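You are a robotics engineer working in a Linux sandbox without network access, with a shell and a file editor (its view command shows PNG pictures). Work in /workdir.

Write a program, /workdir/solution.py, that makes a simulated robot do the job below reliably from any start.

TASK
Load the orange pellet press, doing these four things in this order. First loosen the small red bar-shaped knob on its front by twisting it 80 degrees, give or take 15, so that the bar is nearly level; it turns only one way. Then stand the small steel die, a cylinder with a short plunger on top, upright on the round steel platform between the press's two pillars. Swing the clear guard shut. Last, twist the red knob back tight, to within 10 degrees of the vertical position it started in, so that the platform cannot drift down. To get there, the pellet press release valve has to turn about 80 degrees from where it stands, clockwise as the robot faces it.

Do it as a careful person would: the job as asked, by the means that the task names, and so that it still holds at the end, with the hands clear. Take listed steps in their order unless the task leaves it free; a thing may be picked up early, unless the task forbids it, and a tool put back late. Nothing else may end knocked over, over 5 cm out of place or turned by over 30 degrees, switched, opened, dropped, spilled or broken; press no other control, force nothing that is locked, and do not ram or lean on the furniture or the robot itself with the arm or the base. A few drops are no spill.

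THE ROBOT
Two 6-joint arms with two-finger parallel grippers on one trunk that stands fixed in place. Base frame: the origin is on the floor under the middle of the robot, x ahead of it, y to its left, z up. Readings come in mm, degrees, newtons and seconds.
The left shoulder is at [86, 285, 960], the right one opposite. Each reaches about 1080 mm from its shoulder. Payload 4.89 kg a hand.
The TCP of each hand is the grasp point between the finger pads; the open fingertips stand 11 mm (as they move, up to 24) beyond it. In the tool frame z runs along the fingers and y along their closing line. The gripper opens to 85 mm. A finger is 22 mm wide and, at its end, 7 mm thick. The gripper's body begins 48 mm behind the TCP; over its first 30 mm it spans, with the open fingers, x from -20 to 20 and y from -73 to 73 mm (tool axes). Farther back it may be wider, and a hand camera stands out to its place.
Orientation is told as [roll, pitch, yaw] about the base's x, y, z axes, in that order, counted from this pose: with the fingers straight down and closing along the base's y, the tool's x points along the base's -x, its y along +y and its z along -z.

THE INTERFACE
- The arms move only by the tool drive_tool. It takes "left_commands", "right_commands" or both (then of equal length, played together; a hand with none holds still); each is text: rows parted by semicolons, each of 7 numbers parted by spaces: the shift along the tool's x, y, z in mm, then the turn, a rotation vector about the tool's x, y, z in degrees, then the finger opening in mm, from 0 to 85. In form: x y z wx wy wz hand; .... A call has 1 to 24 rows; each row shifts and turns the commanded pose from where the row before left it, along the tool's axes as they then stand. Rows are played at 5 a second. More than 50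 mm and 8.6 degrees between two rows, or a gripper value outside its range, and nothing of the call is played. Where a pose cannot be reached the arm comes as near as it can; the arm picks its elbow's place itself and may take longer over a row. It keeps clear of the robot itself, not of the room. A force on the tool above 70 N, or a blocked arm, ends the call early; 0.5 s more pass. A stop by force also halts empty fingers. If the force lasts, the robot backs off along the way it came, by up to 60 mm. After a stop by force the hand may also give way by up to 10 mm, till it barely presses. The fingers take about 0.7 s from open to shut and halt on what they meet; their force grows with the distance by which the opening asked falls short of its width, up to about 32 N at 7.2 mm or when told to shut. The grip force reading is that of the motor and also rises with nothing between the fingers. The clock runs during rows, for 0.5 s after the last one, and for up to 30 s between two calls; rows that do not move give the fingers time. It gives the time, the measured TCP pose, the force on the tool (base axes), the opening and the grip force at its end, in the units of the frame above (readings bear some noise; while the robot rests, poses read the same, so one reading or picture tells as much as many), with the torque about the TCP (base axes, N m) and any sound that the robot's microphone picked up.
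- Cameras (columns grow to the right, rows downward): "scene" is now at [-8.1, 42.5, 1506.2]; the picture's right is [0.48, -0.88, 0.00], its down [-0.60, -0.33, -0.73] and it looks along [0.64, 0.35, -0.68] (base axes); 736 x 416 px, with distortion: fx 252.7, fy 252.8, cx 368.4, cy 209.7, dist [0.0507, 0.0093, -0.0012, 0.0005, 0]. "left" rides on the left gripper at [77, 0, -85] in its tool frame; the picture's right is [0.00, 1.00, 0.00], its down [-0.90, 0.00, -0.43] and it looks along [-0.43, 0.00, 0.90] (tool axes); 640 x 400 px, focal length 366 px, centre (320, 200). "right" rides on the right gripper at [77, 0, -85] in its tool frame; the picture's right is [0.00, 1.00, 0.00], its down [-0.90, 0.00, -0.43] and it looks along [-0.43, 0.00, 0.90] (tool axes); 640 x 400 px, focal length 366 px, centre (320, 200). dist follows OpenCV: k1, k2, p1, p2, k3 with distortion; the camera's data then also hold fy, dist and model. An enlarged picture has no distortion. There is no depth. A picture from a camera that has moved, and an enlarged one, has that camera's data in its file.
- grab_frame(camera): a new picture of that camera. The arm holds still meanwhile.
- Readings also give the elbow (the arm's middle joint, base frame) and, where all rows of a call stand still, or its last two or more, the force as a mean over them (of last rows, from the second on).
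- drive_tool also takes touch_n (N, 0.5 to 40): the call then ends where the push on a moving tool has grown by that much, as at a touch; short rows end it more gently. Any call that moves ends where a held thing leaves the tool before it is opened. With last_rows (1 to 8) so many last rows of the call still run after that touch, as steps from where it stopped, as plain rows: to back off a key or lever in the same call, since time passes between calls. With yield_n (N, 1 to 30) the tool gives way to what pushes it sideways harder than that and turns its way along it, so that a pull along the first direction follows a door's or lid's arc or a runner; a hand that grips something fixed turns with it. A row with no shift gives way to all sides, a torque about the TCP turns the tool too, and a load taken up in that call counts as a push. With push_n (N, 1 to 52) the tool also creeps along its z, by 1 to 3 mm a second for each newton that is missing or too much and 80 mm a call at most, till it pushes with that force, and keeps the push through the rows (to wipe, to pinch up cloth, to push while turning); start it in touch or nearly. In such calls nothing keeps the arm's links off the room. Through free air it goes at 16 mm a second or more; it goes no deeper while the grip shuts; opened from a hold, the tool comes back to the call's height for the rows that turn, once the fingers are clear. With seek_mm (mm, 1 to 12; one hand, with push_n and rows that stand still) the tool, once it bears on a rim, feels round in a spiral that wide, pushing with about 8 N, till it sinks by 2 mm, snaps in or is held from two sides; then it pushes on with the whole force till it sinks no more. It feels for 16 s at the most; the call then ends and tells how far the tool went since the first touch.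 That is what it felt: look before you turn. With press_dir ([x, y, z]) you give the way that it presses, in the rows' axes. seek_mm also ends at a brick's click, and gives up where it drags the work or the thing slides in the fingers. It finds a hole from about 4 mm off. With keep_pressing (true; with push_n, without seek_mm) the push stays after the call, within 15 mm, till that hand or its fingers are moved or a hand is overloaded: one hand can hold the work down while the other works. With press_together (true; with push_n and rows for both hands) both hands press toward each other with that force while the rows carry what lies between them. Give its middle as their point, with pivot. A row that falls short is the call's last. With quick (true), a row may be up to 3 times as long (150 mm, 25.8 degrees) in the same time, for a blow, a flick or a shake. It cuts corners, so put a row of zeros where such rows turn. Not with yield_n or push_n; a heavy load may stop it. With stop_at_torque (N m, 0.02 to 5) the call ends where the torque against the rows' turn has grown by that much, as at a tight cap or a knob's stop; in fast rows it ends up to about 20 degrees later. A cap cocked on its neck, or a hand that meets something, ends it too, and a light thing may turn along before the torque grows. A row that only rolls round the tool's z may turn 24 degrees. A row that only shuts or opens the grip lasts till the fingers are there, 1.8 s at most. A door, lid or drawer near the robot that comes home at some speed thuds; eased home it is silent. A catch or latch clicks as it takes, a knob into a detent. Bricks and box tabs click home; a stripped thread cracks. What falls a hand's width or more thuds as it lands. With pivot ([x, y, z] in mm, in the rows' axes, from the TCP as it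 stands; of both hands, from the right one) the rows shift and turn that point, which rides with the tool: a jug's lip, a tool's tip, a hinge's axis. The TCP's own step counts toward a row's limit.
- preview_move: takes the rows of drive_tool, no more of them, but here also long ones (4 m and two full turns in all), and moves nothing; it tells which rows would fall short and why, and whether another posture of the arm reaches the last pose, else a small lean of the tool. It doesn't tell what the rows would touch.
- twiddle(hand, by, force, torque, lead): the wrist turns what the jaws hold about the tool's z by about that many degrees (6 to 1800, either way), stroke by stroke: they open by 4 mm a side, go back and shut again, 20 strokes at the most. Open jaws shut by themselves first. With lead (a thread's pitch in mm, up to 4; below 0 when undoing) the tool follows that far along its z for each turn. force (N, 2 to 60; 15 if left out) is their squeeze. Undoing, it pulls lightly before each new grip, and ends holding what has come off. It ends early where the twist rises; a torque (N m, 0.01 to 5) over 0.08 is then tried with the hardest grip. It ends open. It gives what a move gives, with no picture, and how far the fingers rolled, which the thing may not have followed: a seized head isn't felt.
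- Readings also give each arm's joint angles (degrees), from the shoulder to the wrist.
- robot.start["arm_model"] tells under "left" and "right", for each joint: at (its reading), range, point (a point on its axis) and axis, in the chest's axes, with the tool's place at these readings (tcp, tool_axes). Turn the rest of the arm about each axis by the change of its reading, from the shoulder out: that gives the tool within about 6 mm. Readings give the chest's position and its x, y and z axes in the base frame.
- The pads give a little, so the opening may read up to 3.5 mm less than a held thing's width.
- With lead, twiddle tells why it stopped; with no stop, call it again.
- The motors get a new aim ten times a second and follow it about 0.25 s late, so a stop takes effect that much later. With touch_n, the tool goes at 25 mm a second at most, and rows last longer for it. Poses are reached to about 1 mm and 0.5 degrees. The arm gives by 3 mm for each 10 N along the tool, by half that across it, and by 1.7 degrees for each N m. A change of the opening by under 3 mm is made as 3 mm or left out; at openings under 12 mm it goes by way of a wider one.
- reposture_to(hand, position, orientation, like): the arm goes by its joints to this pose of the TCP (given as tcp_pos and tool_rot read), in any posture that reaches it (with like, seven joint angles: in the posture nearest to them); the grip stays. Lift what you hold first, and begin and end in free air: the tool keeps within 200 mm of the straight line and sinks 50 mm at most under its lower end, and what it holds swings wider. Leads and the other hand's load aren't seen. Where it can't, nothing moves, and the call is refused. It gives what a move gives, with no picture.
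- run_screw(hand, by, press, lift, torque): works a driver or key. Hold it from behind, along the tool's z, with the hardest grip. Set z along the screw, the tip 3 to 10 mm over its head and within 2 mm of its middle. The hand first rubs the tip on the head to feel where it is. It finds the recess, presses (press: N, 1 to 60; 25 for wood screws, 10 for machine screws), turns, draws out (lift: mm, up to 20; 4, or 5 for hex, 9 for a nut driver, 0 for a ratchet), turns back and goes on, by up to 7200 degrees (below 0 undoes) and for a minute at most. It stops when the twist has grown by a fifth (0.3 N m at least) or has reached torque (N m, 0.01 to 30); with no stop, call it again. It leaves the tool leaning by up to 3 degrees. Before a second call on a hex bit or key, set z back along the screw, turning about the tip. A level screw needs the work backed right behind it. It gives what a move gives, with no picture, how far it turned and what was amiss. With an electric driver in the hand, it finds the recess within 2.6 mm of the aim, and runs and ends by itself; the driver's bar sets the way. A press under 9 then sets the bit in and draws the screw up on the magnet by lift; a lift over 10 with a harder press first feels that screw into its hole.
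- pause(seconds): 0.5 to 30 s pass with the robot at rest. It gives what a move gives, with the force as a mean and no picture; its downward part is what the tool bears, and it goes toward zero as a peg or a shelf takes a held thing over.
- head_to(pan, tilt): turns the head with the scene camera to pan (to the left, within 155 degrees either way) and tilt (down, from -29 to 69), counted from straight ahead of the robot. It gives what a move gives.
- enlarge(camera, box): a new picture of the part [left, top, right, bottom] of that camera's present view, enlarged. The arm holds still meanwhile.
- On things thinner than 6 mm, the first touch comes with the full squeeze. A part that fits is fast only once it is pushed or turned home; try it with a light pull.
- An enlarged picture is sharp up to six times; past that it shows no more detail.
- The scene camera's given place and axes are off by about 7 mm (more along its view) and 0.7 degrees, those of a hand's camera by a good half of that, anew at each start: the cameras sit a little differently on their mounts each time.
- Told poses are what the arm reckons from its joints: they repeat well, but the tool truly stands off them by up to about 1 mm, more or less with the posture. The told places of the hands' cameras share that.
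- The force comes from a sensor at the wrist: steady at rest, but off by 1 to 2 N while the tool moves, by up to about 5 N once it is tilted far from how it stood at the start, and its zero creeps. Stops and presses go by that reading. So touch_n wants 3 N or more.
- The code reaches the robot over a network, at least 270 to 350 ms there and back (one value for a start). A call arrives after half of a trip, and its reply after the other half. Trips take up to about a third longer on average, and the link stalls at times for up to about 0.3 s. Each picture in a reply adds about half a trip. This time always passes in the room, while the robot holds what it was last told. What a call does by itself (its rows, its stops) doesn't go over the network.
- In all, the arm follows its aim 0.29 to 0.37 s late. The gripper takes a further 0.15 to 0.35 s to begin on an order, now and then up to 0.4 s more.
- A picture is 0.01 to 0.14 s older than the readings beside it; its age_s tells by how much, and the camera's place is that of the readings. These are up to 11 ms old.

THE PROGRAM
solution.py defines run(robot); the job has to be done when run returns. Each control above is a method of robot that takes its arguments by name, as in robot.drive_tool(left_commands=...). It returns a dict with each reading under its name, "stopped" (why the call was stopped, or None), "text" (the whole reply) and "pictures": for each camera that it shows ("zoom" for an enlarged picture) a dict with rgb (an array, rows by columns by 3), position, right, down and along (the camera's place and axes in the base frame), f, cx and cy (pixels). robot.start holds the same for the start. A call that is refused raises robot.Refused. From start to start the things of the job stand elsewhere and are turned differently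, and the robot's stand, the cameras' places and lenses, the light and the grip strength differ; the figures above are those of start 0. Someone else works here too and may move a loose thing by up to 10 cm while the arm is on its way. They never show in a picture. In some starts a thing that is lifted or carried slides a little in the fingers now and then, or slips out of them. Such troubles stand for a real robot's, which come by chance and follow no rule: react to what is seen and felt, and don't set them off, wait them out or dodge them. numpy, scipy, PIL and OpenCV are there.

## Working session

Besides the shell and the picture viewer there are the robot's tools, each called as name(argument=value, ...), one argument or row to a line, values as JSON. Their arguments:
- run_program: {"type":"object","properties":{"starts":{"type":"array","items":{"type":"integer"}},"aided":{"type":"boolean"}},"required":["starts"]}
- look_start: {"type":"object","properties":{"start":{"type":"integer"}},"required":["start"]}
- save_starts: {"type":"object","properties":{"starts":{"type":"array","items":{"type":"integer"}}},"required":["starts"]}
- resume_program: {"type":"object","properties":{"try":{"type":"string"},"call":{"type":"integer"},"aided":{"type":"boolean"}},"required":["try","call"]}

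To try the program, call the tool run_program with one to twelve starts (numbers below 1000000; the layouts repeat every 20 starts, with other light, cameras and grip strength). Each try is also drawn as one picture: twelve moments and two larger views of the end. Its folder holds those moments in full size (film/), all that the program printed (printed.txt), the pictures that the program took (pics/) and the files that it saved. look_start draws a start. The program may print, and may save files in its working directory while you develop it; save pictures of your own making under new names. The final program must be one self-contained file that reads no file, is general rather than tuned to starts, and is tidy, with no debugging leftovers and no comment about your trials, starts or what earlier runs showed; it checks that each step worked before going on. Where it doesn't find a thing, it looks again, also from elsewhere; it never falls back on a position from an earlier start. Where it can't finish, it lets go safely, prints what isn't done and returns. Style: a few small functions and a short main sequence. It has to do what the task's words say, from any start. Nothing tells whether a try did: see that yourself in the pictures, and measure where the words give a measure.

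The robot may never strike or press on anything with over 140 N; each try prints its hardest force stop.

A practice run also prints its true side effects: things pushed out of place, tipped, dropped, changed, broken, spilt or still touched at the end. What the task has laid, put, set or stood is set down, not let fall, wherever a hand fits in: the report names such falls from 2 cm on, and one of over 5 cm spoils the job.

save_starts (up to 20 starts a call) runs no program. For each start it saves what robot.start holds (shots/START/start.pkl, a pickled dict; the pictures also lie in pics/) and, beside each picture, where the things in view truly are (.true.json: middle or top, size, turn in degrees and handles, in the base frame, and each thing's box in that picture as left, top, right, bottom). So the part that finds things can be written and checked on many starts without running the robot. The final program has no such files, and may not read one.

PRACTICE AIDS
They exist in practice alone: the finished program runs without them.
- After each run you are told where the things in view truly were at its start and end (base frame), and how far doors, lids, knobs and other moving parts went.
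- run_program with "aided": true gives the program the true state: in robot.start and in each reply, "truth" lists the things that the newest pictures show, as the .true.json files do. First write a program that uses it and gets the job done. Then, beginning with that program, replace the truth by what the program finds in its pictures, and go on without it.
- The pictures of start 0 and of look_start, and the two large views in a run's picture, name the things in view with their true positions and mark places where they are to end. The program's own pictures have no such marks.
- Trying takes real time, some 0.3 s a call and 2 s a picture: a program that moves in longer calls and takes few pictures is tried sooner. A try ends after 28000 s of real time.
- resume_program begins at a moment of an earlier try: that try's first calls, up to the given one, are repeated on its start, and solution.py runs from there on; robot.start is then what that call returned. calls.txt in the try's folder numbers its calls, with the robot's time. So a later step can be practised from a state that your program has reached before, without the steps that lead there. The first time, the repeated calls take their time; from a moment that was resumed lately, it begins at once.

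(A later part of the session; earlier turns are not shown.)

```bash
cd /workdir/dev; wc -l p*.py; cat p0_head.py p1_geometry.py p2_arm.py
```

```text
   32 p0_head.py
   39 p1_geometry.py
  314 p2_arm.py
  326 p3_vision.py
  303 p4_steps.py
 1014 prog.py
 2028 total
"""Load the pellet press: loosen the valve, stand the die on the platform, shut the guard, tighten the valve.

Lengths are in mm and angles in degrees. Poses are 4x4 matrices in the press frame: its origin is on
the floor under the platform, x leads into the press, y to its left and z up. The press is found in
the pictures; the sizes below describe it, the fixed furniture round it, the die and the robot.
"""
import itertools
from collections import namedtuple

import cv2
import numpy as np
from numpy.linalg import inv, norm
from scipy.spatial.transform import Rotation

X, Y, Z = 0, 1, 2
SIDE = {"left": 1, "right": -1}

BENCH_TOP, PRESS_TOP, PLATFORM_TOP = 850, 970, 998
BODY = (-130, -200, BENCH_TOP), (130, 130, PRESS_TOP)
BEAM = (-40, -120, 1110), (70, 120, 1160)
BENCH = (-320, -2500, 0), (400, 300, BENCH_TOP)
MILL = (-81, -1050, BENCH_TOP), (81, -539, 958)
VALVE_AT, VALVE_BAR = (-156, -60, 910), ((-8, -6, -22), (8, 6, 22))
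HINGE_AT, GUARD_PANE = (-72, 113, 0), ((-3, -226, 975), (3, 0, 1105))
VALVE_LOOSE, VALVE_TIGHT, GUARD_OPEN = 80, 0, 110
DIE_RADIUS, DIE_HEIGHT, PLUNGER_RADIUS, PLUNGER_TOP = 28, 45, 12.5, 70


class Trouble(Exception):
    """A step did not go as planned."""


# ---------------------------------------------------------------- poses

def shift(x=0.0, y=0.0, z=0.0):
    """Translations as 4x4 matrices; the arguments may be arrays."""
    step = np.stack(np.broadcast_arrays(x, y, z), -1)
    pose = np.tile(np.eye(4), step.shape[:-1] + (1, 1))
    pose[..., :3, 3] = step
    return pose


def spin(axis, degrees):
    """Turns about the axis X, Y or Z as 4x4 matrices; the angle may be an array."""
    angle = np.radians(degrees)
    pose = np.tile(np.eye(4), np.shape(angle) + (1, 1))
    i, j = (axis + 1) % 3, (axis + 2) % 3
    pose[..., i, i] = pose[..., j, j] = np.cos(angle)
    pose[..., j, i], pose[..., i, j] = np.sin(angle), -np.sin(angle)
    return pose


def rigid(position, rotation_vector):
    pose = shift(*position)
    pose[:3, :3] = Rotation.from_rotvec(rotation_vector, degrees=True).as_matrix()
    return pose


def apply(pose, points):
    return points @ np.swapaxes(pose[..., :3, :3], -1, -2) + pose[..., None, :3, 3]


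def unit(vectors):
    return vectors / np.linalg.norm(vectors, axis=-1, keepdims=True)


def grid(*ranges):
    """One flat array for each range, together holding every combination."""
    return [values.ravel() for values in np.meshgrid(*ranges, indexing="ij")]


# ---------------------------------------------------------------- the arms

FINGERS_DOWN = spin(Y, 180)
FINGERS_AHEAD = spin(Y, -90) @ spin(X, 180)
HAND_CAMERA = shift(77, 0, -85) @ spin(Y, -25.5)
JOINT_LOW = np.array([-167, -92, 5, -63, -167, -172])
JOINT_HIGH = np.array([167, 109, 161, 270, 167, 172])
JOINT_STEP = np.array([2.5, 2.5, 3.5, 6.0, 6.0, 7.0])
REST = np.array([-10.0, -25.0, 95.0, -30.0, -90.0, 0.0])


def aim(heading, dip):
    """The tool's axes with the fingers along a heading, dipped below level, and the camera on top."""
    return spin(Z, heading) @ spin(Y, dip) @ FINGERS_AHEAD


def link_poses(hand, joints):
    """Base-frame poses of the shoulder, upper arm, forearm, wrist and tool."""
    side, q = SIDE[hand], np.moveaxis(joints, -1, 0)
    shoulder = shift(60, 420 * side, 960) @ spin(Z, -side * q[0])
    upper = shoulder @ spin(Y, q[1])
    fore = upper @ shift(z=425) @ spin(Y, q[2])
    wrist = fore @ shift(0, -134 * side, 392) @ spin(Y, -q[3])
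    tool = wrist @ shift(x=100) @ spin(X, side * (q[4] - 90)) @ spin(Z, side * q[5]) @ shift(z=-242) @ FINGERS_DOWN
    return shoulder, upper, fore, wrist, tool


def solve_joints(hand, flip, pose):
    """Joint angles for base-frame tool poses, with the wrist flipped to +1 or -1; NaN where out of reach."""
    side, along = SIDE[hand], pose[..., :3, 2]
    centre = pose[..., :3, 3] - 242 * along - [60, 420 * side, 960]
    with np.errstate(invalid="ignore", divide="ignore"):
        heading = np.arctan2(centre[..., 1], centre[..., 0]) + side * np.arcsin(134 / norm(centre[..., :2], axis=-1))
        to_plane = spin(Z, -np.degrees(heading))[..., :3, :3]
        centre, along, tool_x = (np.einsum("...ij,...j", to_plane, v) for v in (centre, along, pose[..., :3, 0]))
        pitch = np.arctan2(-flip * along[..., 0], -flip * along[..., 2])
        link = np.stack([np.cos(pitch), 0 * pitch, -np.sin(pitch)], -1)
        out, _, up = np.moveaxis(centre - 100 * link, -1, 0)
        elbow = np.arccos((out ** 2 + up ** 2 - 425 ** 2 - 392 ** 2) / (2 * 425 * 392))
        lift = np.arctan2(out, up) - np.arctan2(392 * np.sin(elbow), 425 + 392 * np.cos(elbow))
        bend = flip * np.arccos(np.clip(-side * along[..., 1], -1, 1))
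        roll = np.arctan2(side * (tool_x * np.cross(along, link)).sum(-1), -(tool_x * link).sum(-1))
        joints = np.degrees(np.stack([-side * heading, lift, elbow, lift + elbow - pitch, bend, roll], -1))
        joints[..., 3] = (joints[..., 3] + 76) % 360 - 76
    return joints


def fingertip(opening):
    """How far the fingertips stand beyond the TCP."""
    return np.sqrt(57.15 ** 2 - (opening / 2 - 4.8) ** 2) - 32.5


def arm_balls(hand, joints, opening):
    """Balls (x, y, z, radius) in the base frame that cover the shoulder and upper arm, the forearm, and the rest."""
    inward, half, tip = -SIDE[hand], opening / 2, fingertip(opening)
    finger = [(7, half + 3.5, tip - 4, 4), (6, half + 6, tip - 25, 7), (6, half + 22, tip - 46, 9),
              (6, 54 + opening / 9, -63 - opening / 5.5, 9)]
    links = (
        [(0, 0, -110, 75), (0, 0, 10, 70), (0, 70 * inward, 0, 70)],
        [(0, 140 * inward, z, 72 if z in (0, 425) else 58) for z in np.linspace(0, 425, 7)],
        [(0, 0, 0, 68), (0, 70 * inward, 0, 68), (0, -20 * inward, 392, 47), (0, 70 * inward, 392, 45)]
        + [(0, 7 * inward, z, 46) for z in np.linspace(80, 392, 8)],
        [(x, 0, 0, 47) for x in (-22, 40)],
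        [(0, 0, z, 44) for z in (-264, -225)] + [(0, 0, z, 39) for z in (-185, -150, -115)]
        + [(0, 0, -70, 25), (80, 0, -92, 20)] + [(-50, y, z, 6) for y in (-10, 10) for z in (-80, -108)]
        + [(i * x, j * y, z, r) for x, y, z, r in finger for i in (1, -1) for j in (1, -1)])
    balls = []
    for pose, link in zip(link_poses(hand, joints), map(np.array, links)):
        centres = apply(pose, link[:, :3])
        balls.append(np.concatenate([centres, np.broadcast_to(link[:, 3:], centres.shape[:-1] + (1,))], -1))
    return np.concatenate(balls[:2], -2), balls[2], np.concatenate(balls[3:], -2)


def gaps_to_balls(balls, others):
    a, b = balls[..., :3], others[..., :3]
    squared = (a * a).sum(-1)[..., :, None] + (b * b).sum(-1)[..., None, :] - 2 * a @ np.swapaxes(b, -1, -2)
    return (np.sqrt(np.abs(squared)) - others[..., None, :, 3]).min(-1) - balls[..., 3]


Solid = namedtuple("Solid", "pose half rounded")


def box(low, high, pose=np.eye(4)):
    return Solid(pose @ shift(*np.add(low, high) / 2), np.subtract(high, low) / 2, False)


def post(x, y, low, high, radius):
    return Solid(shift(x, y, (low + high) / 2), np.array([radius, (high - low) / 2]), True)


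def gaps_to_solids(balls, solids):
    centres, nearest = balls[..., :3].reshape(-1, 3).T.astype(np.float32), np.inf
    for pose, half, rounded in solids:
        into = inv(pose).astype(np.float32)
        local = np.abs(into[:3, :3] @ centres + into[:3, 3:])
        outside = (np.stack([norm(local[:2], axis=0), local[2]]) if rounded else local) - np.float32(half)[:, None]
        nearest = np.minimum(nearest, norm(np.maximum(outside, 0), axis=0) + np.minimum(outside.max(0), 0))
    return nearest.reshape(balls.shape[:-1]) - balls[..., 3]


# ---------------------------------------------------------------- the robot and what it knows

TRUNK = [box((-130, -600, 740), (165, 600, 797)), box((-120, -30, 797), (-20, 30, 1450)),
         box((-130, -110, 1430), (50, 110, 1620))]
FIXTURES = {
    "bench": box(*BENCH), "body": box(*BODY), "beam": box(BEAM[0], (70, 120, 1176)),
    "left pillar": post(20, 90, PRESS_TOP, 1110, 16), "right pillar": post(20, -90, PRESS_TOP, 1110, 16),
    "platform": post(0, 0, PRESS_TOP, PLATFORM_TOP, 42), "anvil": post(0, 0, 1075, 1110, 22),
    "gauge": box((-165, 14, 866), (-130, 106, 958)), "valve": box((-166, -84, 886), (-130, -36, 934)),
    "lever": box((-17, -17, -20), (17, 17, 385), shift(90, -170, 1015) @ spin(Y, -47)),
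    "mill": box(*MILL), "motor": box((-120, -1050, 850), (130, -800, 1010)),
    "wall": box((380, -2500, 0), (500, 1200, 2500)), "shelf": box((180, -700, 1500), (400, 300, 2000)),
    "cabinet": box((-700, 700, 0), (400, 1200, 2000))}


def valve_pose(angle):
    return shift(*VALVE_AT) @ spin(X, angle)


def guard_pose(angle):
    return shift(*HINGE_AT) @ spin(Z, -angle)


class Cell:
    """The robot, its latest readings, and what it has found out about the bench."""

    def __init__(self, robot):
        self.robot, self.now = robot, dict(robot.start)
        self.opening = dict.fromkeys(SIDE, 85.0)
        self.press = dict.fromkeys(("scene", *SIDE), np.eye(4))     # the press in the base frame, as each camera has it
        self.mount = {}                 # how each checked camera truly sits, counted from its told pose
        self.things = {}                # the solids that the arms keep off, by name
        self.rng = np.random.default_rng(0)

    def call(self, control, **arguments):
        try:
            reply = getattr(self.robot, control)(**arguments)
        except self.robot.Refused as refusal:
            raise Trouble(f"{control} was refused: {refusal}") from refusal
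        self.now.update(reply)
        return reply

    def joints(self, hand):
        return np.delete(self.now[f"{hand}_joint angles"], 2)

    def tool(self, hand):
        turned = Rotation.from_euler("xyz", self.now[f"{hand}_tool_rot"], degrees=True).as_rotvec(degrees=True)
        return inv(self.press[hand]) @ rigid(self.now[f"{hand}_tcp_pos"], turned) @ FINGERS_DOWN

    def force(self, hand):
        return self.press[hand][:3, :3].T @ self.now[f"{hand}_contact_force"]

    def drive(self, hand, poses, step=45.0, turn=8.0, still=0, **options):
        """Move the tool straight through the poses; returns why it was stopped, or None."""
        rows, here = [], self.tool(hand)
        for there in poses:
            change = inv(here) @ there
            twist = Rotation.from_matrix(change[:3, :3]).as_rotvec(degrees=True)
            count = int(max(norm(change[:3, 3]) / step, norm(twist) / turn)) + 1
            for done in range(count):
                rows.append([*Rotation.from_rotvec(-twist * done / count, degrees=True).apply(change[:3, 3] / count),
                             *twist / count])
            here = there
        rows = [" ".join(f"{v:.3f}" for v in (*row, self.opening[hand])) for row in rows + [[0] * 6] * still]
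        for first in range(0, len(rows), 24):
            reply = self.call("drive_tool", **{f"{hand}_commands": ";".join(rows[first:first + 24])}, **options)
            if "out of reach" in reply["text"]:
                raise Trouble(f"the {hand} hand fell short")
            if reply["stopped"]:
                return reply["stopped"]
        return None

    def move(self, hand, poses, **options):
        """Like drive, for moves that must not be stopped."""
        stopped = self.drive(hand, poses, **options)
        if stopped:
            raise Trouble(f"the {hand} hand was stopped: {stopped}")

    def reposture(self, hand, joints, splits=2):
        """Go by the joints, never stopping with the wrist straight; a hop that is refused is made in halves."""
        joints = np.array([*joints[:4], np.copysign(max(abs(joints[4]), 6), joints[4]), joints[5]])
        pose = link_poses(hand, joints)[-1] @ FINGERS_DOWN
        angles = Rotation.from_matrix(pose[:3, :3]).as_euler("xyz", degrees=True)
        try:
            stopped = self.call("reposture_to", hand=hand, position=pose[:3, 3].tolist(), orientation=angles.tolist(),
                                like=np.insert(joints, 2, 0).tolist())["stopped"]
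        except Trouble:
            if not splits:
                raise
            self.reposture(hand, (self.joints(hand) + joints) / 2, splits - 1)
            stopped = self.reposture(hand, joints, splits - 1)
        if stopped or np.abs(self.joints(hand) - joints).max() > 12:
            raise Trouble(f"the {hand} arm did not get where it should: {stopped or 'it took another posture'}")

    def grip(self, hand, opening):
        """Set the fingers; returns their width."""
        self.opening[hand] = opening
        self.drive(hand, [], still=3)
        return self.now[f"{hand}_grip_width"]

    def risk(self, hand, joints, opening, skip=(), load=None):
        """How near the postures come to any obstacle or limit: about 0 in the clear, over BLOCKED in touch.

        Things named in skip don't count; load is a ball, in the tool's frame, that the hand carries.
        """
        valid = ((joints > JOINT_LOW) & (joints < JOINT_HIGH)).all(-1)
        risk, joints = np.full(valid.shape, 10 * BLOCKED), joints[valid]
        if not len(joints):
            return risk
        upper, fore, lower = arm_balls(hand, joints, opening)
        if load is not None:
            centre = apply(link_poses(hand, joints)[-1], load[None, :3])
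            lower = np.concatenate([lower, np.insert(centre, 3, load[3], -1)], -2)
        moving = np.concatenate([upper[:, 5:], fore, lower], -2)
        other = "left" if hand == "right" else "right"
        solids = [solid for name, solid in self.things.items() if name not in skip]
        gaps = np.concatenate([
            gaps_to_solids(moving, TRUNK + [(self.press[hand] @ pose, *shape) for pose, *shape in solids]),
            gaps_to_balls(moving, np.concatenate(arm_balls(other, self.joints(other), 85))) - 20,
            gaps_to_balls(lower, upper) - 10,
            gaps_to_balls(lower[:, 7:], fore) - 10], -1)
        least = gaps.min(-1)
        risk[valid] = (np.exp(-np.maximum(gaps, 0) / 10).sum(-1) + np.exp(-joints[:, 2] / 10)
                       + np.where(least < 1, BLOCKED - least + 1, 0))
        return risk


# ---------------------------------------------------------------- planning

BLOCKED = 100.0
Plan = namedtuple("Plan", "cost hand flip path joints")


def path_costs(cell, hand, flip, paths, opening, skip=()):
    """The joints along each of the paths (options x poses) and its cost, which is BLOCKED or more if it won't do."""
    joints = solve_joints(hand, flip, cell.press[hand] @ paths)
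    smooth = (np.abs(np.diff(joints, axis=1)) < 45).all((1, 2)) & np.isfinite(joints).all((1, 2))
    cost = np.full(len(paths), 10 * BLOCKED)
    q = joints[smooth]
    near_singular = np.exp(-(90 - np.abs(np.abs(q[..., 4]) - 90)) / 8) * 8
    far = np.abs(q[:, 0] - cell.joints(hand)).max(-1) / 500
    cost[smooth] = (cell.risk(hand, q, opening, skip) + near_singular).max(1) + far
    return joints, cost


def choose(cell, paths, opening, bias=0.0, hands=tuple(SIDE), skip=()):
    """The hand, wrist flip and path with the most room."""
    plans = []
    for hand, flip in itertools.product(hands, (-1, 1)):
        joints, cost = path_costs(cell, hand, flip, paths, opening, skip)
        index = np.argmin(cost + bias)
        plans.append(Plan((cost + bias)[index], hand, flip, paths[index], joints[index]))
    best = min(plans, key=lambda plan: plan.cost)
    if best.cost >= BLOCKED:
        raise Trouble("no hand has room to get there")
    return best


def trace(corners, step):
    """States along a line of corners, at most a step apart."""
    return np.concatenate([corners[:1]] + [np.linspace(a, b, int(norm((b - a) / step)) + 2)[1:]
                                           for a, b in zip(corners, corners[1:])])


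def route(rng, corners, step, risk_of):
    """Shift the inner corners of a line until it is clear."""
    def cost_of(corners):
        risks = risk_of(trace(corners, step))
        return risks.sum() + 0.03 * len(risks), risks.max()

    enough = risk_of(corners[[0, -1]]).max() + 0.2
    limit = max(BLOCKED, risk_of(corners[:1])[0] + 0.2)
    cost, worst = cost_of(corners)
    for attempt in range(1200):
        if worst < min(enough, BLOCKED) or (attempt > 300 and worst < limit):
            break
        bent = corners.copy()
        chosen = rng.random((len(corners) - 2, 1)) < 0.7
        bent[1:-1] += chosen * step * rng.normal(size=(rng.choice([1, len(chosen)]), len(step))) * rng.choice([1, 3, 8])
        new_cost, new_worst = cost_of(bent)
        if new_cost < cost:
            corners, cost, worst = bent, new_cost, new_worst
    if worst >= limit:
        raise Trouble("no clear way was found")
    return corners


def travel(cell, hand, goal):
    """Bring the empty hand to the joint angles, round whatever is in the way."""
    start = cell.joints(hand)
    if np.abs(start - goal).max() < 1.5:
        return
    corners = route(cell.rng, np.linspace(start, goal, 4), JOINT_STEP,
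                    lambda joints: cell.risk(hand, joints, cell.opening[hand]))
    for joints in trace(corners, 12 * JOINT_STEP)[1:]:
        cell.reposture(hand, joints)


def withdraw(cell, hand, distance):
    """Draw the hand away from its work: straight back if there is room, else more upward or outward."""
    here = cell.tool(hand)
    upward, outward = grid((0, 0.5, 1.5, 5), (0, 1))
    ways = unit(np.column_stack([-outward, 0 * upward, upward]) - here[:3, 2])
    paths = shift(*ways.T[..., None] * np.linspace(0.2, 1, 5) * distance) @ here
    joints = solve_joints(hand, np.sign(cell.joints(hand)[4]), cell.press[hand] @ paths)
    cost = cell.risk(hand, joints, cell.opening[hand]).sum(1) + 3 * (upward + outward)
    cell.move(hand, paths[cost.argmin(), -1:], step=20)


def rest(cell, but=None):
    for hand in sorted(set(SIDE) - {but}, reverse=True):
        travel(cell, hand, REST)
```

```bash
cd /workdir/dev; cat p3_vision.py
```

```text
# ---------------------------------------------------------------- outlines
# An outline is an array (2, points, 3): points on visible edges, and the same a little farther along the edge.

def join(*outlines):
    return np.concatenate(outlines, 1)


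def line(start, end, count=10):
    points = np.linspace(start, end, count + 2)[1:-1]
    return np.stack([points, points + unit(np.subtract(end, start))])


def ring(centre, radius, count, axis=Z, arc=(0, 360)):
    angles = np.radians(np.linspace(*arc, count, endpoint=False) + [[0], [2]])[..., None]
    return centre + radius * (np.cos(angles) * np.eye(3)[(axis + 1) % 3] + np.sin(angles) * np.eye(3)[(axis + 2) % 3])


def post_outline(x, y, radius, low, high, eye, count):
    side = radius * unit(np.array([y - eye[1], eye[0] - x, 0]))
    return join(*(line([x, y, low] + k * side, [x, y, high] + k * side, count) for k in (1, -1)))


def box_outline(corners, rounding, eye, spacing):
    """The silhouette of a box with rounded edges."""
    corners, lines = np.array(corners, float), []
    inner = corners + [[rounding], [-rounding]]
    facing = np.array([eye < corners[0], eye > corners[1]])
    for axis, i, j in itertools.product((X, Y, Z), (0, 1), (0, 1)):
        p, q = (axis + 1) % 3, (axis + 2) % 3
        if facing[i, p] != facing[j, q]:
            ends = inner.copy()
            ends[:, p], ends[:, q] = inner[i, p], inner[j, q]
            out = unit(np.cross(ends[1] - ends[0], eye - ends[0]))
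            out *= rounding * np.sign(out[p] * (2 * i - 1) + out[q] * (2 * j - 1))
            lines.append(line(*(ends + out), int(norm(ends[1] - ends[0]) / spacing)))
    return join(*lines)


def press_outline(eye):
    return join(box_outline(BODY, 5, eye, 16), box_outline(BEAM, 3, eye, 14), ring((-163, 60, 912), 42, 30, X),
                *(line((-40.5, -80, z), (-40.5, 80, z)) for z in (1112, 1132)),
                *(line((-40.5, y, 1112), (-40.5, y, 1158), 6) for y in (-80, 80)),
                *(post_outline(20, y, 16, PRESS_TOP, 1070, eye, 7) for y in (-90, 90)),
                *(ring((-115, y, PRESS_TOP), 7, 6) for y in (-130, 115)),
                ring((0, 0, PLATFORM_TOP), 42, 20))


def die_outline(eye):
    """The upright die as seen from an eye that lies toward -x of it."""
    return join(ring((0, 0, DIE_HEIGHT - 0.6), DIE_RADIUS - 0.4, 28, arc=(35, 335)),
                ring((0, 0, PLUNGER_TOP - 0.4), PLUNGER_RADIUS - 0.2, 16),
                ring((0, 0, 0), DIE_RADIUS, 8, arc=(110, 270)),
                post_outline(0, 0, DIE_RADIUS, 0, DIE_HEIGHT, eye, 5),
                post_outline(0, 0, PLUNGER_RADIUS, DIE_HEIGHT, PLUNGER_TOP, eye, 4))


# ---------------------------------------------------------------- pictures

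class Picture:
    def __init__(self, camera, data):
        self.camera, self.rgb, self.focal = camera, data["rgb"], data["f"]
        self.centre = np.array([data["cx"], data["cy"]]) - 0.5
        self.told = np.eye(4)
        self.told[:3] = np.column_stack([data[key] for key in ("right", "down", "along", "position")])
        self.levels = np.sqrt(self.rgb.astype(np.float32) + 4)
        self.pose, self.fields = self.told, {}

    def place(self, press, mount):
        """Put the camera into the press frame."""
        self.pose = inv(press) @ self.told @ mount
        return self

    @property
    def eye(self):
        return self.pose[:3, 3]

    def project(self, points):
        local = apply(inv(self.pose), points)
        return self.centre + self.focal * local[..., :2] / np.maximum(local[..., 2:], 1)

    def shows(self, points):
        pixels = self.project(points)
        return ((pixels > 0) & (pixels < self.rgb.shape[1::-1])).all(-1)

    def blobs(self, hues, saturation, height):
        """Patches of a colour as (area, centre), both on a level plane at the height, largest first."""
        hsv = cv2.cvtColor(cv2.GaussianBlur(self.rgb, (0, 0), 1), cv2.COLOR_RGB2HSV)
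        mask = cv2.inRange(hsv, (hues[0], saturation, 35), (hues[1], 255, 255))
        _, _, stats, centres = cv2.connectedComponentsWithStats(cv2.morphologyEx(mask, cv2.MORPH_OPEN, np.ones((3, 3))))
        found = []
        for area, pixel in zip(stats[1:, cv2.CC_STAT_AREA], centres[1:]):
            ray = self.pose[:3, :3] @ [*(pixel - self.centre) / self.focal, 1]
            depth = (height - self.eye[2]) / min(ray[2], -1e-3)
            found.append((area * (depth / self.focal) ** 2, self.eye + depth * ray))
        return sorted((blob for blob in found if norm(blob[1] - self.eye) < 1700), key=lambda blob: -blob[0])

    def gradients(self, blur):
        smooth = cv2.GaussianBlur(self.levels, (0, 0), blur)
        return cv2.Sobel(smooth, -1, 1, 0) * blur / 8, cv2.Sobel(smooth, -1, 0, 1) * blur / 8

    def edge_field(self, blur):
        """For each pixel, the edge's direction as a doubled angle's cosine and sine, fading where there is none."""
        if blur not in self.fields:
            gx, gy = self.gradients(blur)
            power = (gx * gx + gy * gy).sum(-1) + 0.3 ** 2
            self.fields[blur] = np.dstack([(gy * gy - gx * gx).sum(-1) / power, -2 * (gx * gy).sum(-1) / power])
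        return self.fields[blur]

    def match(self, outline, poses, blur):
        """For each pose, how well the outline lies along edges of the picture, from about 0 to 1; blur is in mm."""
        distance = np.median(norm(apply(poses, outline[0, :1])[:, 0] - self.eye, axis=-1))
        field = self.edge_field(max(0.8, round(float(blur * self.focal / distance), 1)))
        scores = []
        for batch in np.array_split(poses, len(poses) // 2000 + 1):
            points, onward = (self.project(apply(batch, part)).astype(np.float32) for part in outline)
            dx, dy = np.moveaxis(onward - points, -1, 0)
            edge = cv2.remap(field, points, None, cv2.INTER_LINEAR)
            scores.append(((edge[..., 0] * (dx * dx - dy * dy) + edge[..., 1] * 2 * dx * dy)
                           / (dx * dx + dy * dy + 1e-9)).mean(-1))
        return np.concatenate(scores)

    def nearest_edges(self, pixels, reach):
        """For a projected outline: the strongest edge within reach across it, the way across, and a weight."""
        along = unit(pixels[1] - pixels[0] + 1e-9)
        across, offsets = along[:, ::-1] * [1, -1], np.linspace(-reach, reach, 49)
        places = (pixels[0][:, None] + offsets[:, None] * across[:, None]).astype(np.float32)
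        slope = np.stack([cv2.remap(g, places, None, cv2.INTER_CUBIC) for g in self.gradients(1.0)], -1)
        strength = (norm(np.einsum("nkcd,nd->nkc", slope, across), axis=-1)
                    - norm(np.einsum("nkcd,nd->nkc", slope, along), axis=-1))
        best = np.argmax(strength * np.exp(-(offsets / reach) ** 2 / 4), 1)
        each = np.arange(len(best))
        return places[each, best], across, np.clip(2 * strength[each, best], 0, 1) * (best % 48 > 0)


def refine(pictures, project, spread, reaches):
    """The small corrections, expected within spread, that put project(picture, corrections) onto the edges."""
    spread = np.array(spread, float)
    fit = np.zeros(len(spread))
    for reach in reaches:
        rows, misses = [np.diag(1 / spread)], [fit / spread]
        for picture in pictures:
            edges, across, weight = picture.nearest_edges(project(picture, fit), reach)
            miss, *nudged = (((project(picture, fit + nudge)[0] - edges) * across).sum(1)
                             for nudge in [0, *np.eye(len(fit)) * 0.01])
            weight = np.sqrt(weight / (1 + (3 * miss / reach) ** 2))
            rows.append(((nudged - miss) / 0.01 * weight).T)
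            misses.append(miss * weight)
        fit -= np.linalg.lstsq(np.vstack(rows), np.concatenate(misses), rcond=None)[0]
    return fit


def take(cell, camera, part=None):
    """A new picture, placed in the press frame as well as that is known."""
    reply = cell.call("enlarge", camera=camera, box=part) if part else cell.call("grab_frame", camera=camera)
    picture = Picture(camera, reply["pictures"]["zoom" if part else camera])
    return picture.place(cell.press[camera], cell.mount.get(camera, np.eye(4)))


def head_view(cell, point, width):
    """Turn the head to a point of the base frame and enlarge a stretch this wide there."""
    ahead, left, up = point - np.array([-20, 0, 1520])
    cell.call("head_to", pan=float(np.degrees(np.arctan2(left, ahead))),
              tilt=float(np.clip(np.degrees(np.arctan2(-up, np.hypot(ahead, left))), -25, 65)))
    lens = cell.robot.start["pictures"]["scene"]
    rows, columns = lens["rgb"].shape[:2]
    share = min(0.9, width * lens["f"] / norm([ahead, left, up]) / columns)
    return take(cell, "scene", [int(size * (1 + k * share) / 2) for k in (-1, 1) for size in (columns, rows)])


def hand_view(cell, hands, target, distances, headings, dips, roll=0):
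    """Bring a hand's camera to the best of these viewpoints round the target and take a picture."""
    distance, heading, dip, turn = grid(distances, headings, dips, sorted({roll, -roll}))
    cameras = shift(*target) @ aim(heading, dip) @ spin(Z, turn) @ shift(z=-distance) @ spin(Y, -4)
    bias = np.abs(heading - np.mean(headings)) / 200 + np.abs(dip - np.mean(dips)) / 200
    plan = choose(cell, (cameras @ inv(HAND_CAMERA))[:, None], 85, bias, hands)
    rest(cell, but=plan.hand)
    travel(cell, plan.hand, plan.joints[0])
    if cell.opening[plan.hand] < 70:
        cell.grip(plan.hand, 85)
    return take(cell, plan.hand)


# ---------------------------------------------------------------- finding things

def fit_press(cell, pictures, guess, span, yaws):
    """Fit the press near a guess, and the camera's seat on its mount; returns whether the pictures bear it out."""
    camera, first, found = pictures[0].camera, pictures[0], []
    steps = np.arange(-span, span + 1, 4)
    for yaw in yaws:
        first.place(guess @ spin(Z, yaw), np.eye(4))
        poses = shift(*grid(steps, steps))
        scores = first.match(press_outline(first.eye)[:, ::2], poses, 3)
        found.append((scores.max(), guess @ spin(Z, yaw) @ poses[scores.argmax()]))
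    guess = max(found, key=lambda entry: entry[0])[1]
    outlines = {picture: press_outline(picture.place(guess, np.eye(4)).eye) for picture in pictures}

    def poses_of(fit):
        return guess @ rigid([*fit[:2], 0], [0, 0, fit[2]]), rigid(fit[3:6], fit[6:])

    def project(picture, fit):
        return picture.place(*poses_of(fit)).project(outlines[picture])

    seat = [7] * 3 + [0.7] * 3 if camera == "scene" else [4] * 3 + [0.4] * 3
    press, mount = poses_of(refine(pictures, project, [20, 20, 2] + seat, (14, 12, 10, 8, 6, 5, 4, 3, 3)))
    score = min(picture.place(press, mount).match(outlines[picture], np.eye(4)[None], 1)[0] for picture in pictures)
    if score < 0.3:
        return False
    cell.press[camera], cell.mount[camera] = press, mount
    for hand in set(SIDE) - set(cell.mount):
        cell.press[hand] = press
    return True


def spot_press(cell):
    """Try the orange patches that the head now sees; returns whether one is the press."""
    for area, point in take(cell, "scene").blobs((10, 16), 160, 960)[:3]:
        guess = shift(*point[:2]) @ spin(Z, np.degrees(np.arctan2(point[1], point[0]))) @ shift(80, 50)
        if area > 8000 and fit_press(cell, [head_view(cell, point + [0, 0, 30], 1000)], guess, 100, range(-66, 67, 3)):
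            return True
    return False


def find_press(cell):
    """Find the press with the head; if need be, take the arms out of the view and look round."""
    if not spot_press(cell):
        for hand in SIDE:
            cell.move(hand, [shift(z=120) @ cell.tool(hand)])
        rest(cell)
        for pan in (50, 0, -50, 100, -100):
            cell.call("head_to", pan=pan, tilt=35)
            if spot_press(cell):
                break
        else:
            raise Trouble("the press was not found")
    cell.things.update(FIXTURES)
    note_guard(cell, GUARD_OPEN)
    survey(cell, "left" if cell.press["scene"][1, 3] > 0 else "right")


def survey(cell, hand):
    """Before a hand's first work, fix the press and its camera's seat from two pictures, rolled against each other."""
    if hand in cell.mount:
        return
    for distances, dips in (((400, 460), (24, 32, 40)), ((480, 540), (35, 45, 55))):
        pictures = [hand_view(cell, [hand], (-80, -30, 1010), distances, np.arange(-60, 61, 10), dips, roll)
                    for roll in (0, 75)]
        if fit_press(cell, pictures, cell.press[hand], 48, np.arange(-4, 5, 2)):
            return
    raise Trouble(f"the {hand} camera does not make out the press")


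def note_guard(cell, angle):
    cell.things["guard"] = box((-28, -230, 975), (5, 0, 1105), guard_pose(angle))


def note_jar(cell, picture):
    """Keep the arms off the green-lidded jar, if the picture shows it on the bench."""
    for area, point in picture.blobs((45, 90), 90, BENCH_TOP + 115):
        if area > 1500 and BENCH[0][0] < point[0] < 300 and -1000 < point[1] < BENCH[1][1]:
            cell.things["jar"] = post(*point[:2], BENCH_TOP, BENCH_TOP + 120, 45)
            return


def read_angle(picture, pose_of, angles, corners, rounding, spacing, least):
    """The angle at which a box that turns on a hinge best fits the picture, or None if it is not seen."""
    steps, scores = np.arange(-3, 3.1, 0.75), []
    nudges = shift(*picture.pose[:3, :2] @ grid(steps, steps))
    for angle in angles:
        outline = box_outline(corners, rounding, (inv(pose_of(angle)) @ picture.pose)[:3, 3], spacing)
        scores.append(picture.match(outline, nudges @ pose_of(angle), 0.5).max())
    return angles[np.argmax(scores)] if max(scores) > least else None


def ground(x, y):
    """The height of what a die would stand on; NaN where none can stand."""
    def over(block, margin):
        return (np.abs(x - (block[0][0] + block[1][0]) / 2) < (block[1][0] - block[0][0]) / 2 + margin) & (
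            np.abs(y - (block[0][1] + block[1][1]) / 2) < (block[1][1] - block[0][1]) / 2 + margin)

    return np.select([np.hypot(x, y) < 45, over(BODY, 3), over(BODY, 15) | over(MILL, 5), over(BENCH, 0)],
                     [PLATFORM_TOP, PRESS_TOP, np.nan, BENCH_TOP], np.nan)


def locate_die(picture, places, spread):
    """The foot of the upright die, at or near the best of these places, or None if it is not there."""
    places = places[picture.shows(places + [0, 0, DIE_HEIGHT])]
    if not len(places):
        return None
    sight = places - picture.eye
    poses = shift(*places.T) @ spin(Z, np.degrees(np.arctan2(sight[:, 1], sight[:, 0])))
    pose = poses[picture.match(die_outline([-1000, 0]), poses, 1.3).argmax()]
    outline = die_outline((inv(pose) @ picture.pose)[:3, 3])
    reach = max(2, 3 * picture.focal / norm(pose[:3, 3] - picture.eye))
    pose = pose @ shift(*refine([picture], lambda _, fit: picture.project(apply(pose @ shift(*fit), outline)),
                                spread, reach * np.array([1, 1, 0.7, 0.5])))
    score = picture.match(outline, pose[None], 1.0)[0]
    return pose[:3, 3] if score > 0.3 else None


def standing_die(picture, around=(0, -300), span=600):
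    steps = np.arange(-span, span + 1, 2.5)
    x, y = grid(around[0] + steps, around[1] + steps)
    places = np.column_stack([x, y, ground(x, y)])
    return locate_die(picture, places[np.isfinite(places[:, 2])], (5, 5, 0.01))


def find_die(cell):
    """Find the die from the head, else with the hands' cameras from several sides."""
    rest(cell)
    for target in ((-50, -340, 880), (-100, -40, 930), (-100, -650, 880)):
        picture = head_view(cell, apply(cell.press["scene"], np.array([target]))[0], 800)
        note_jar(cell, picture)
        die = standing_die(picture)
        if die is not None:
            return die
    for target in ((-100, -400, 880), (100, -370, 880), (-200, -100, 880), (-60, 0, 1020), (-150, 180, 880)):
        try:
            dips = (15, 25, 35) if target[2] > PRESS_TOP else (45, 55, 65)
            die = standing_die(hand_view(cell, tuple(SIDE), target, (350, 420, 500), np.arange(-60, 61, 15), dips))
        except Trouble:
            continue
        if die is not None:
            return die
    raise Trouble("the die was not found")
```

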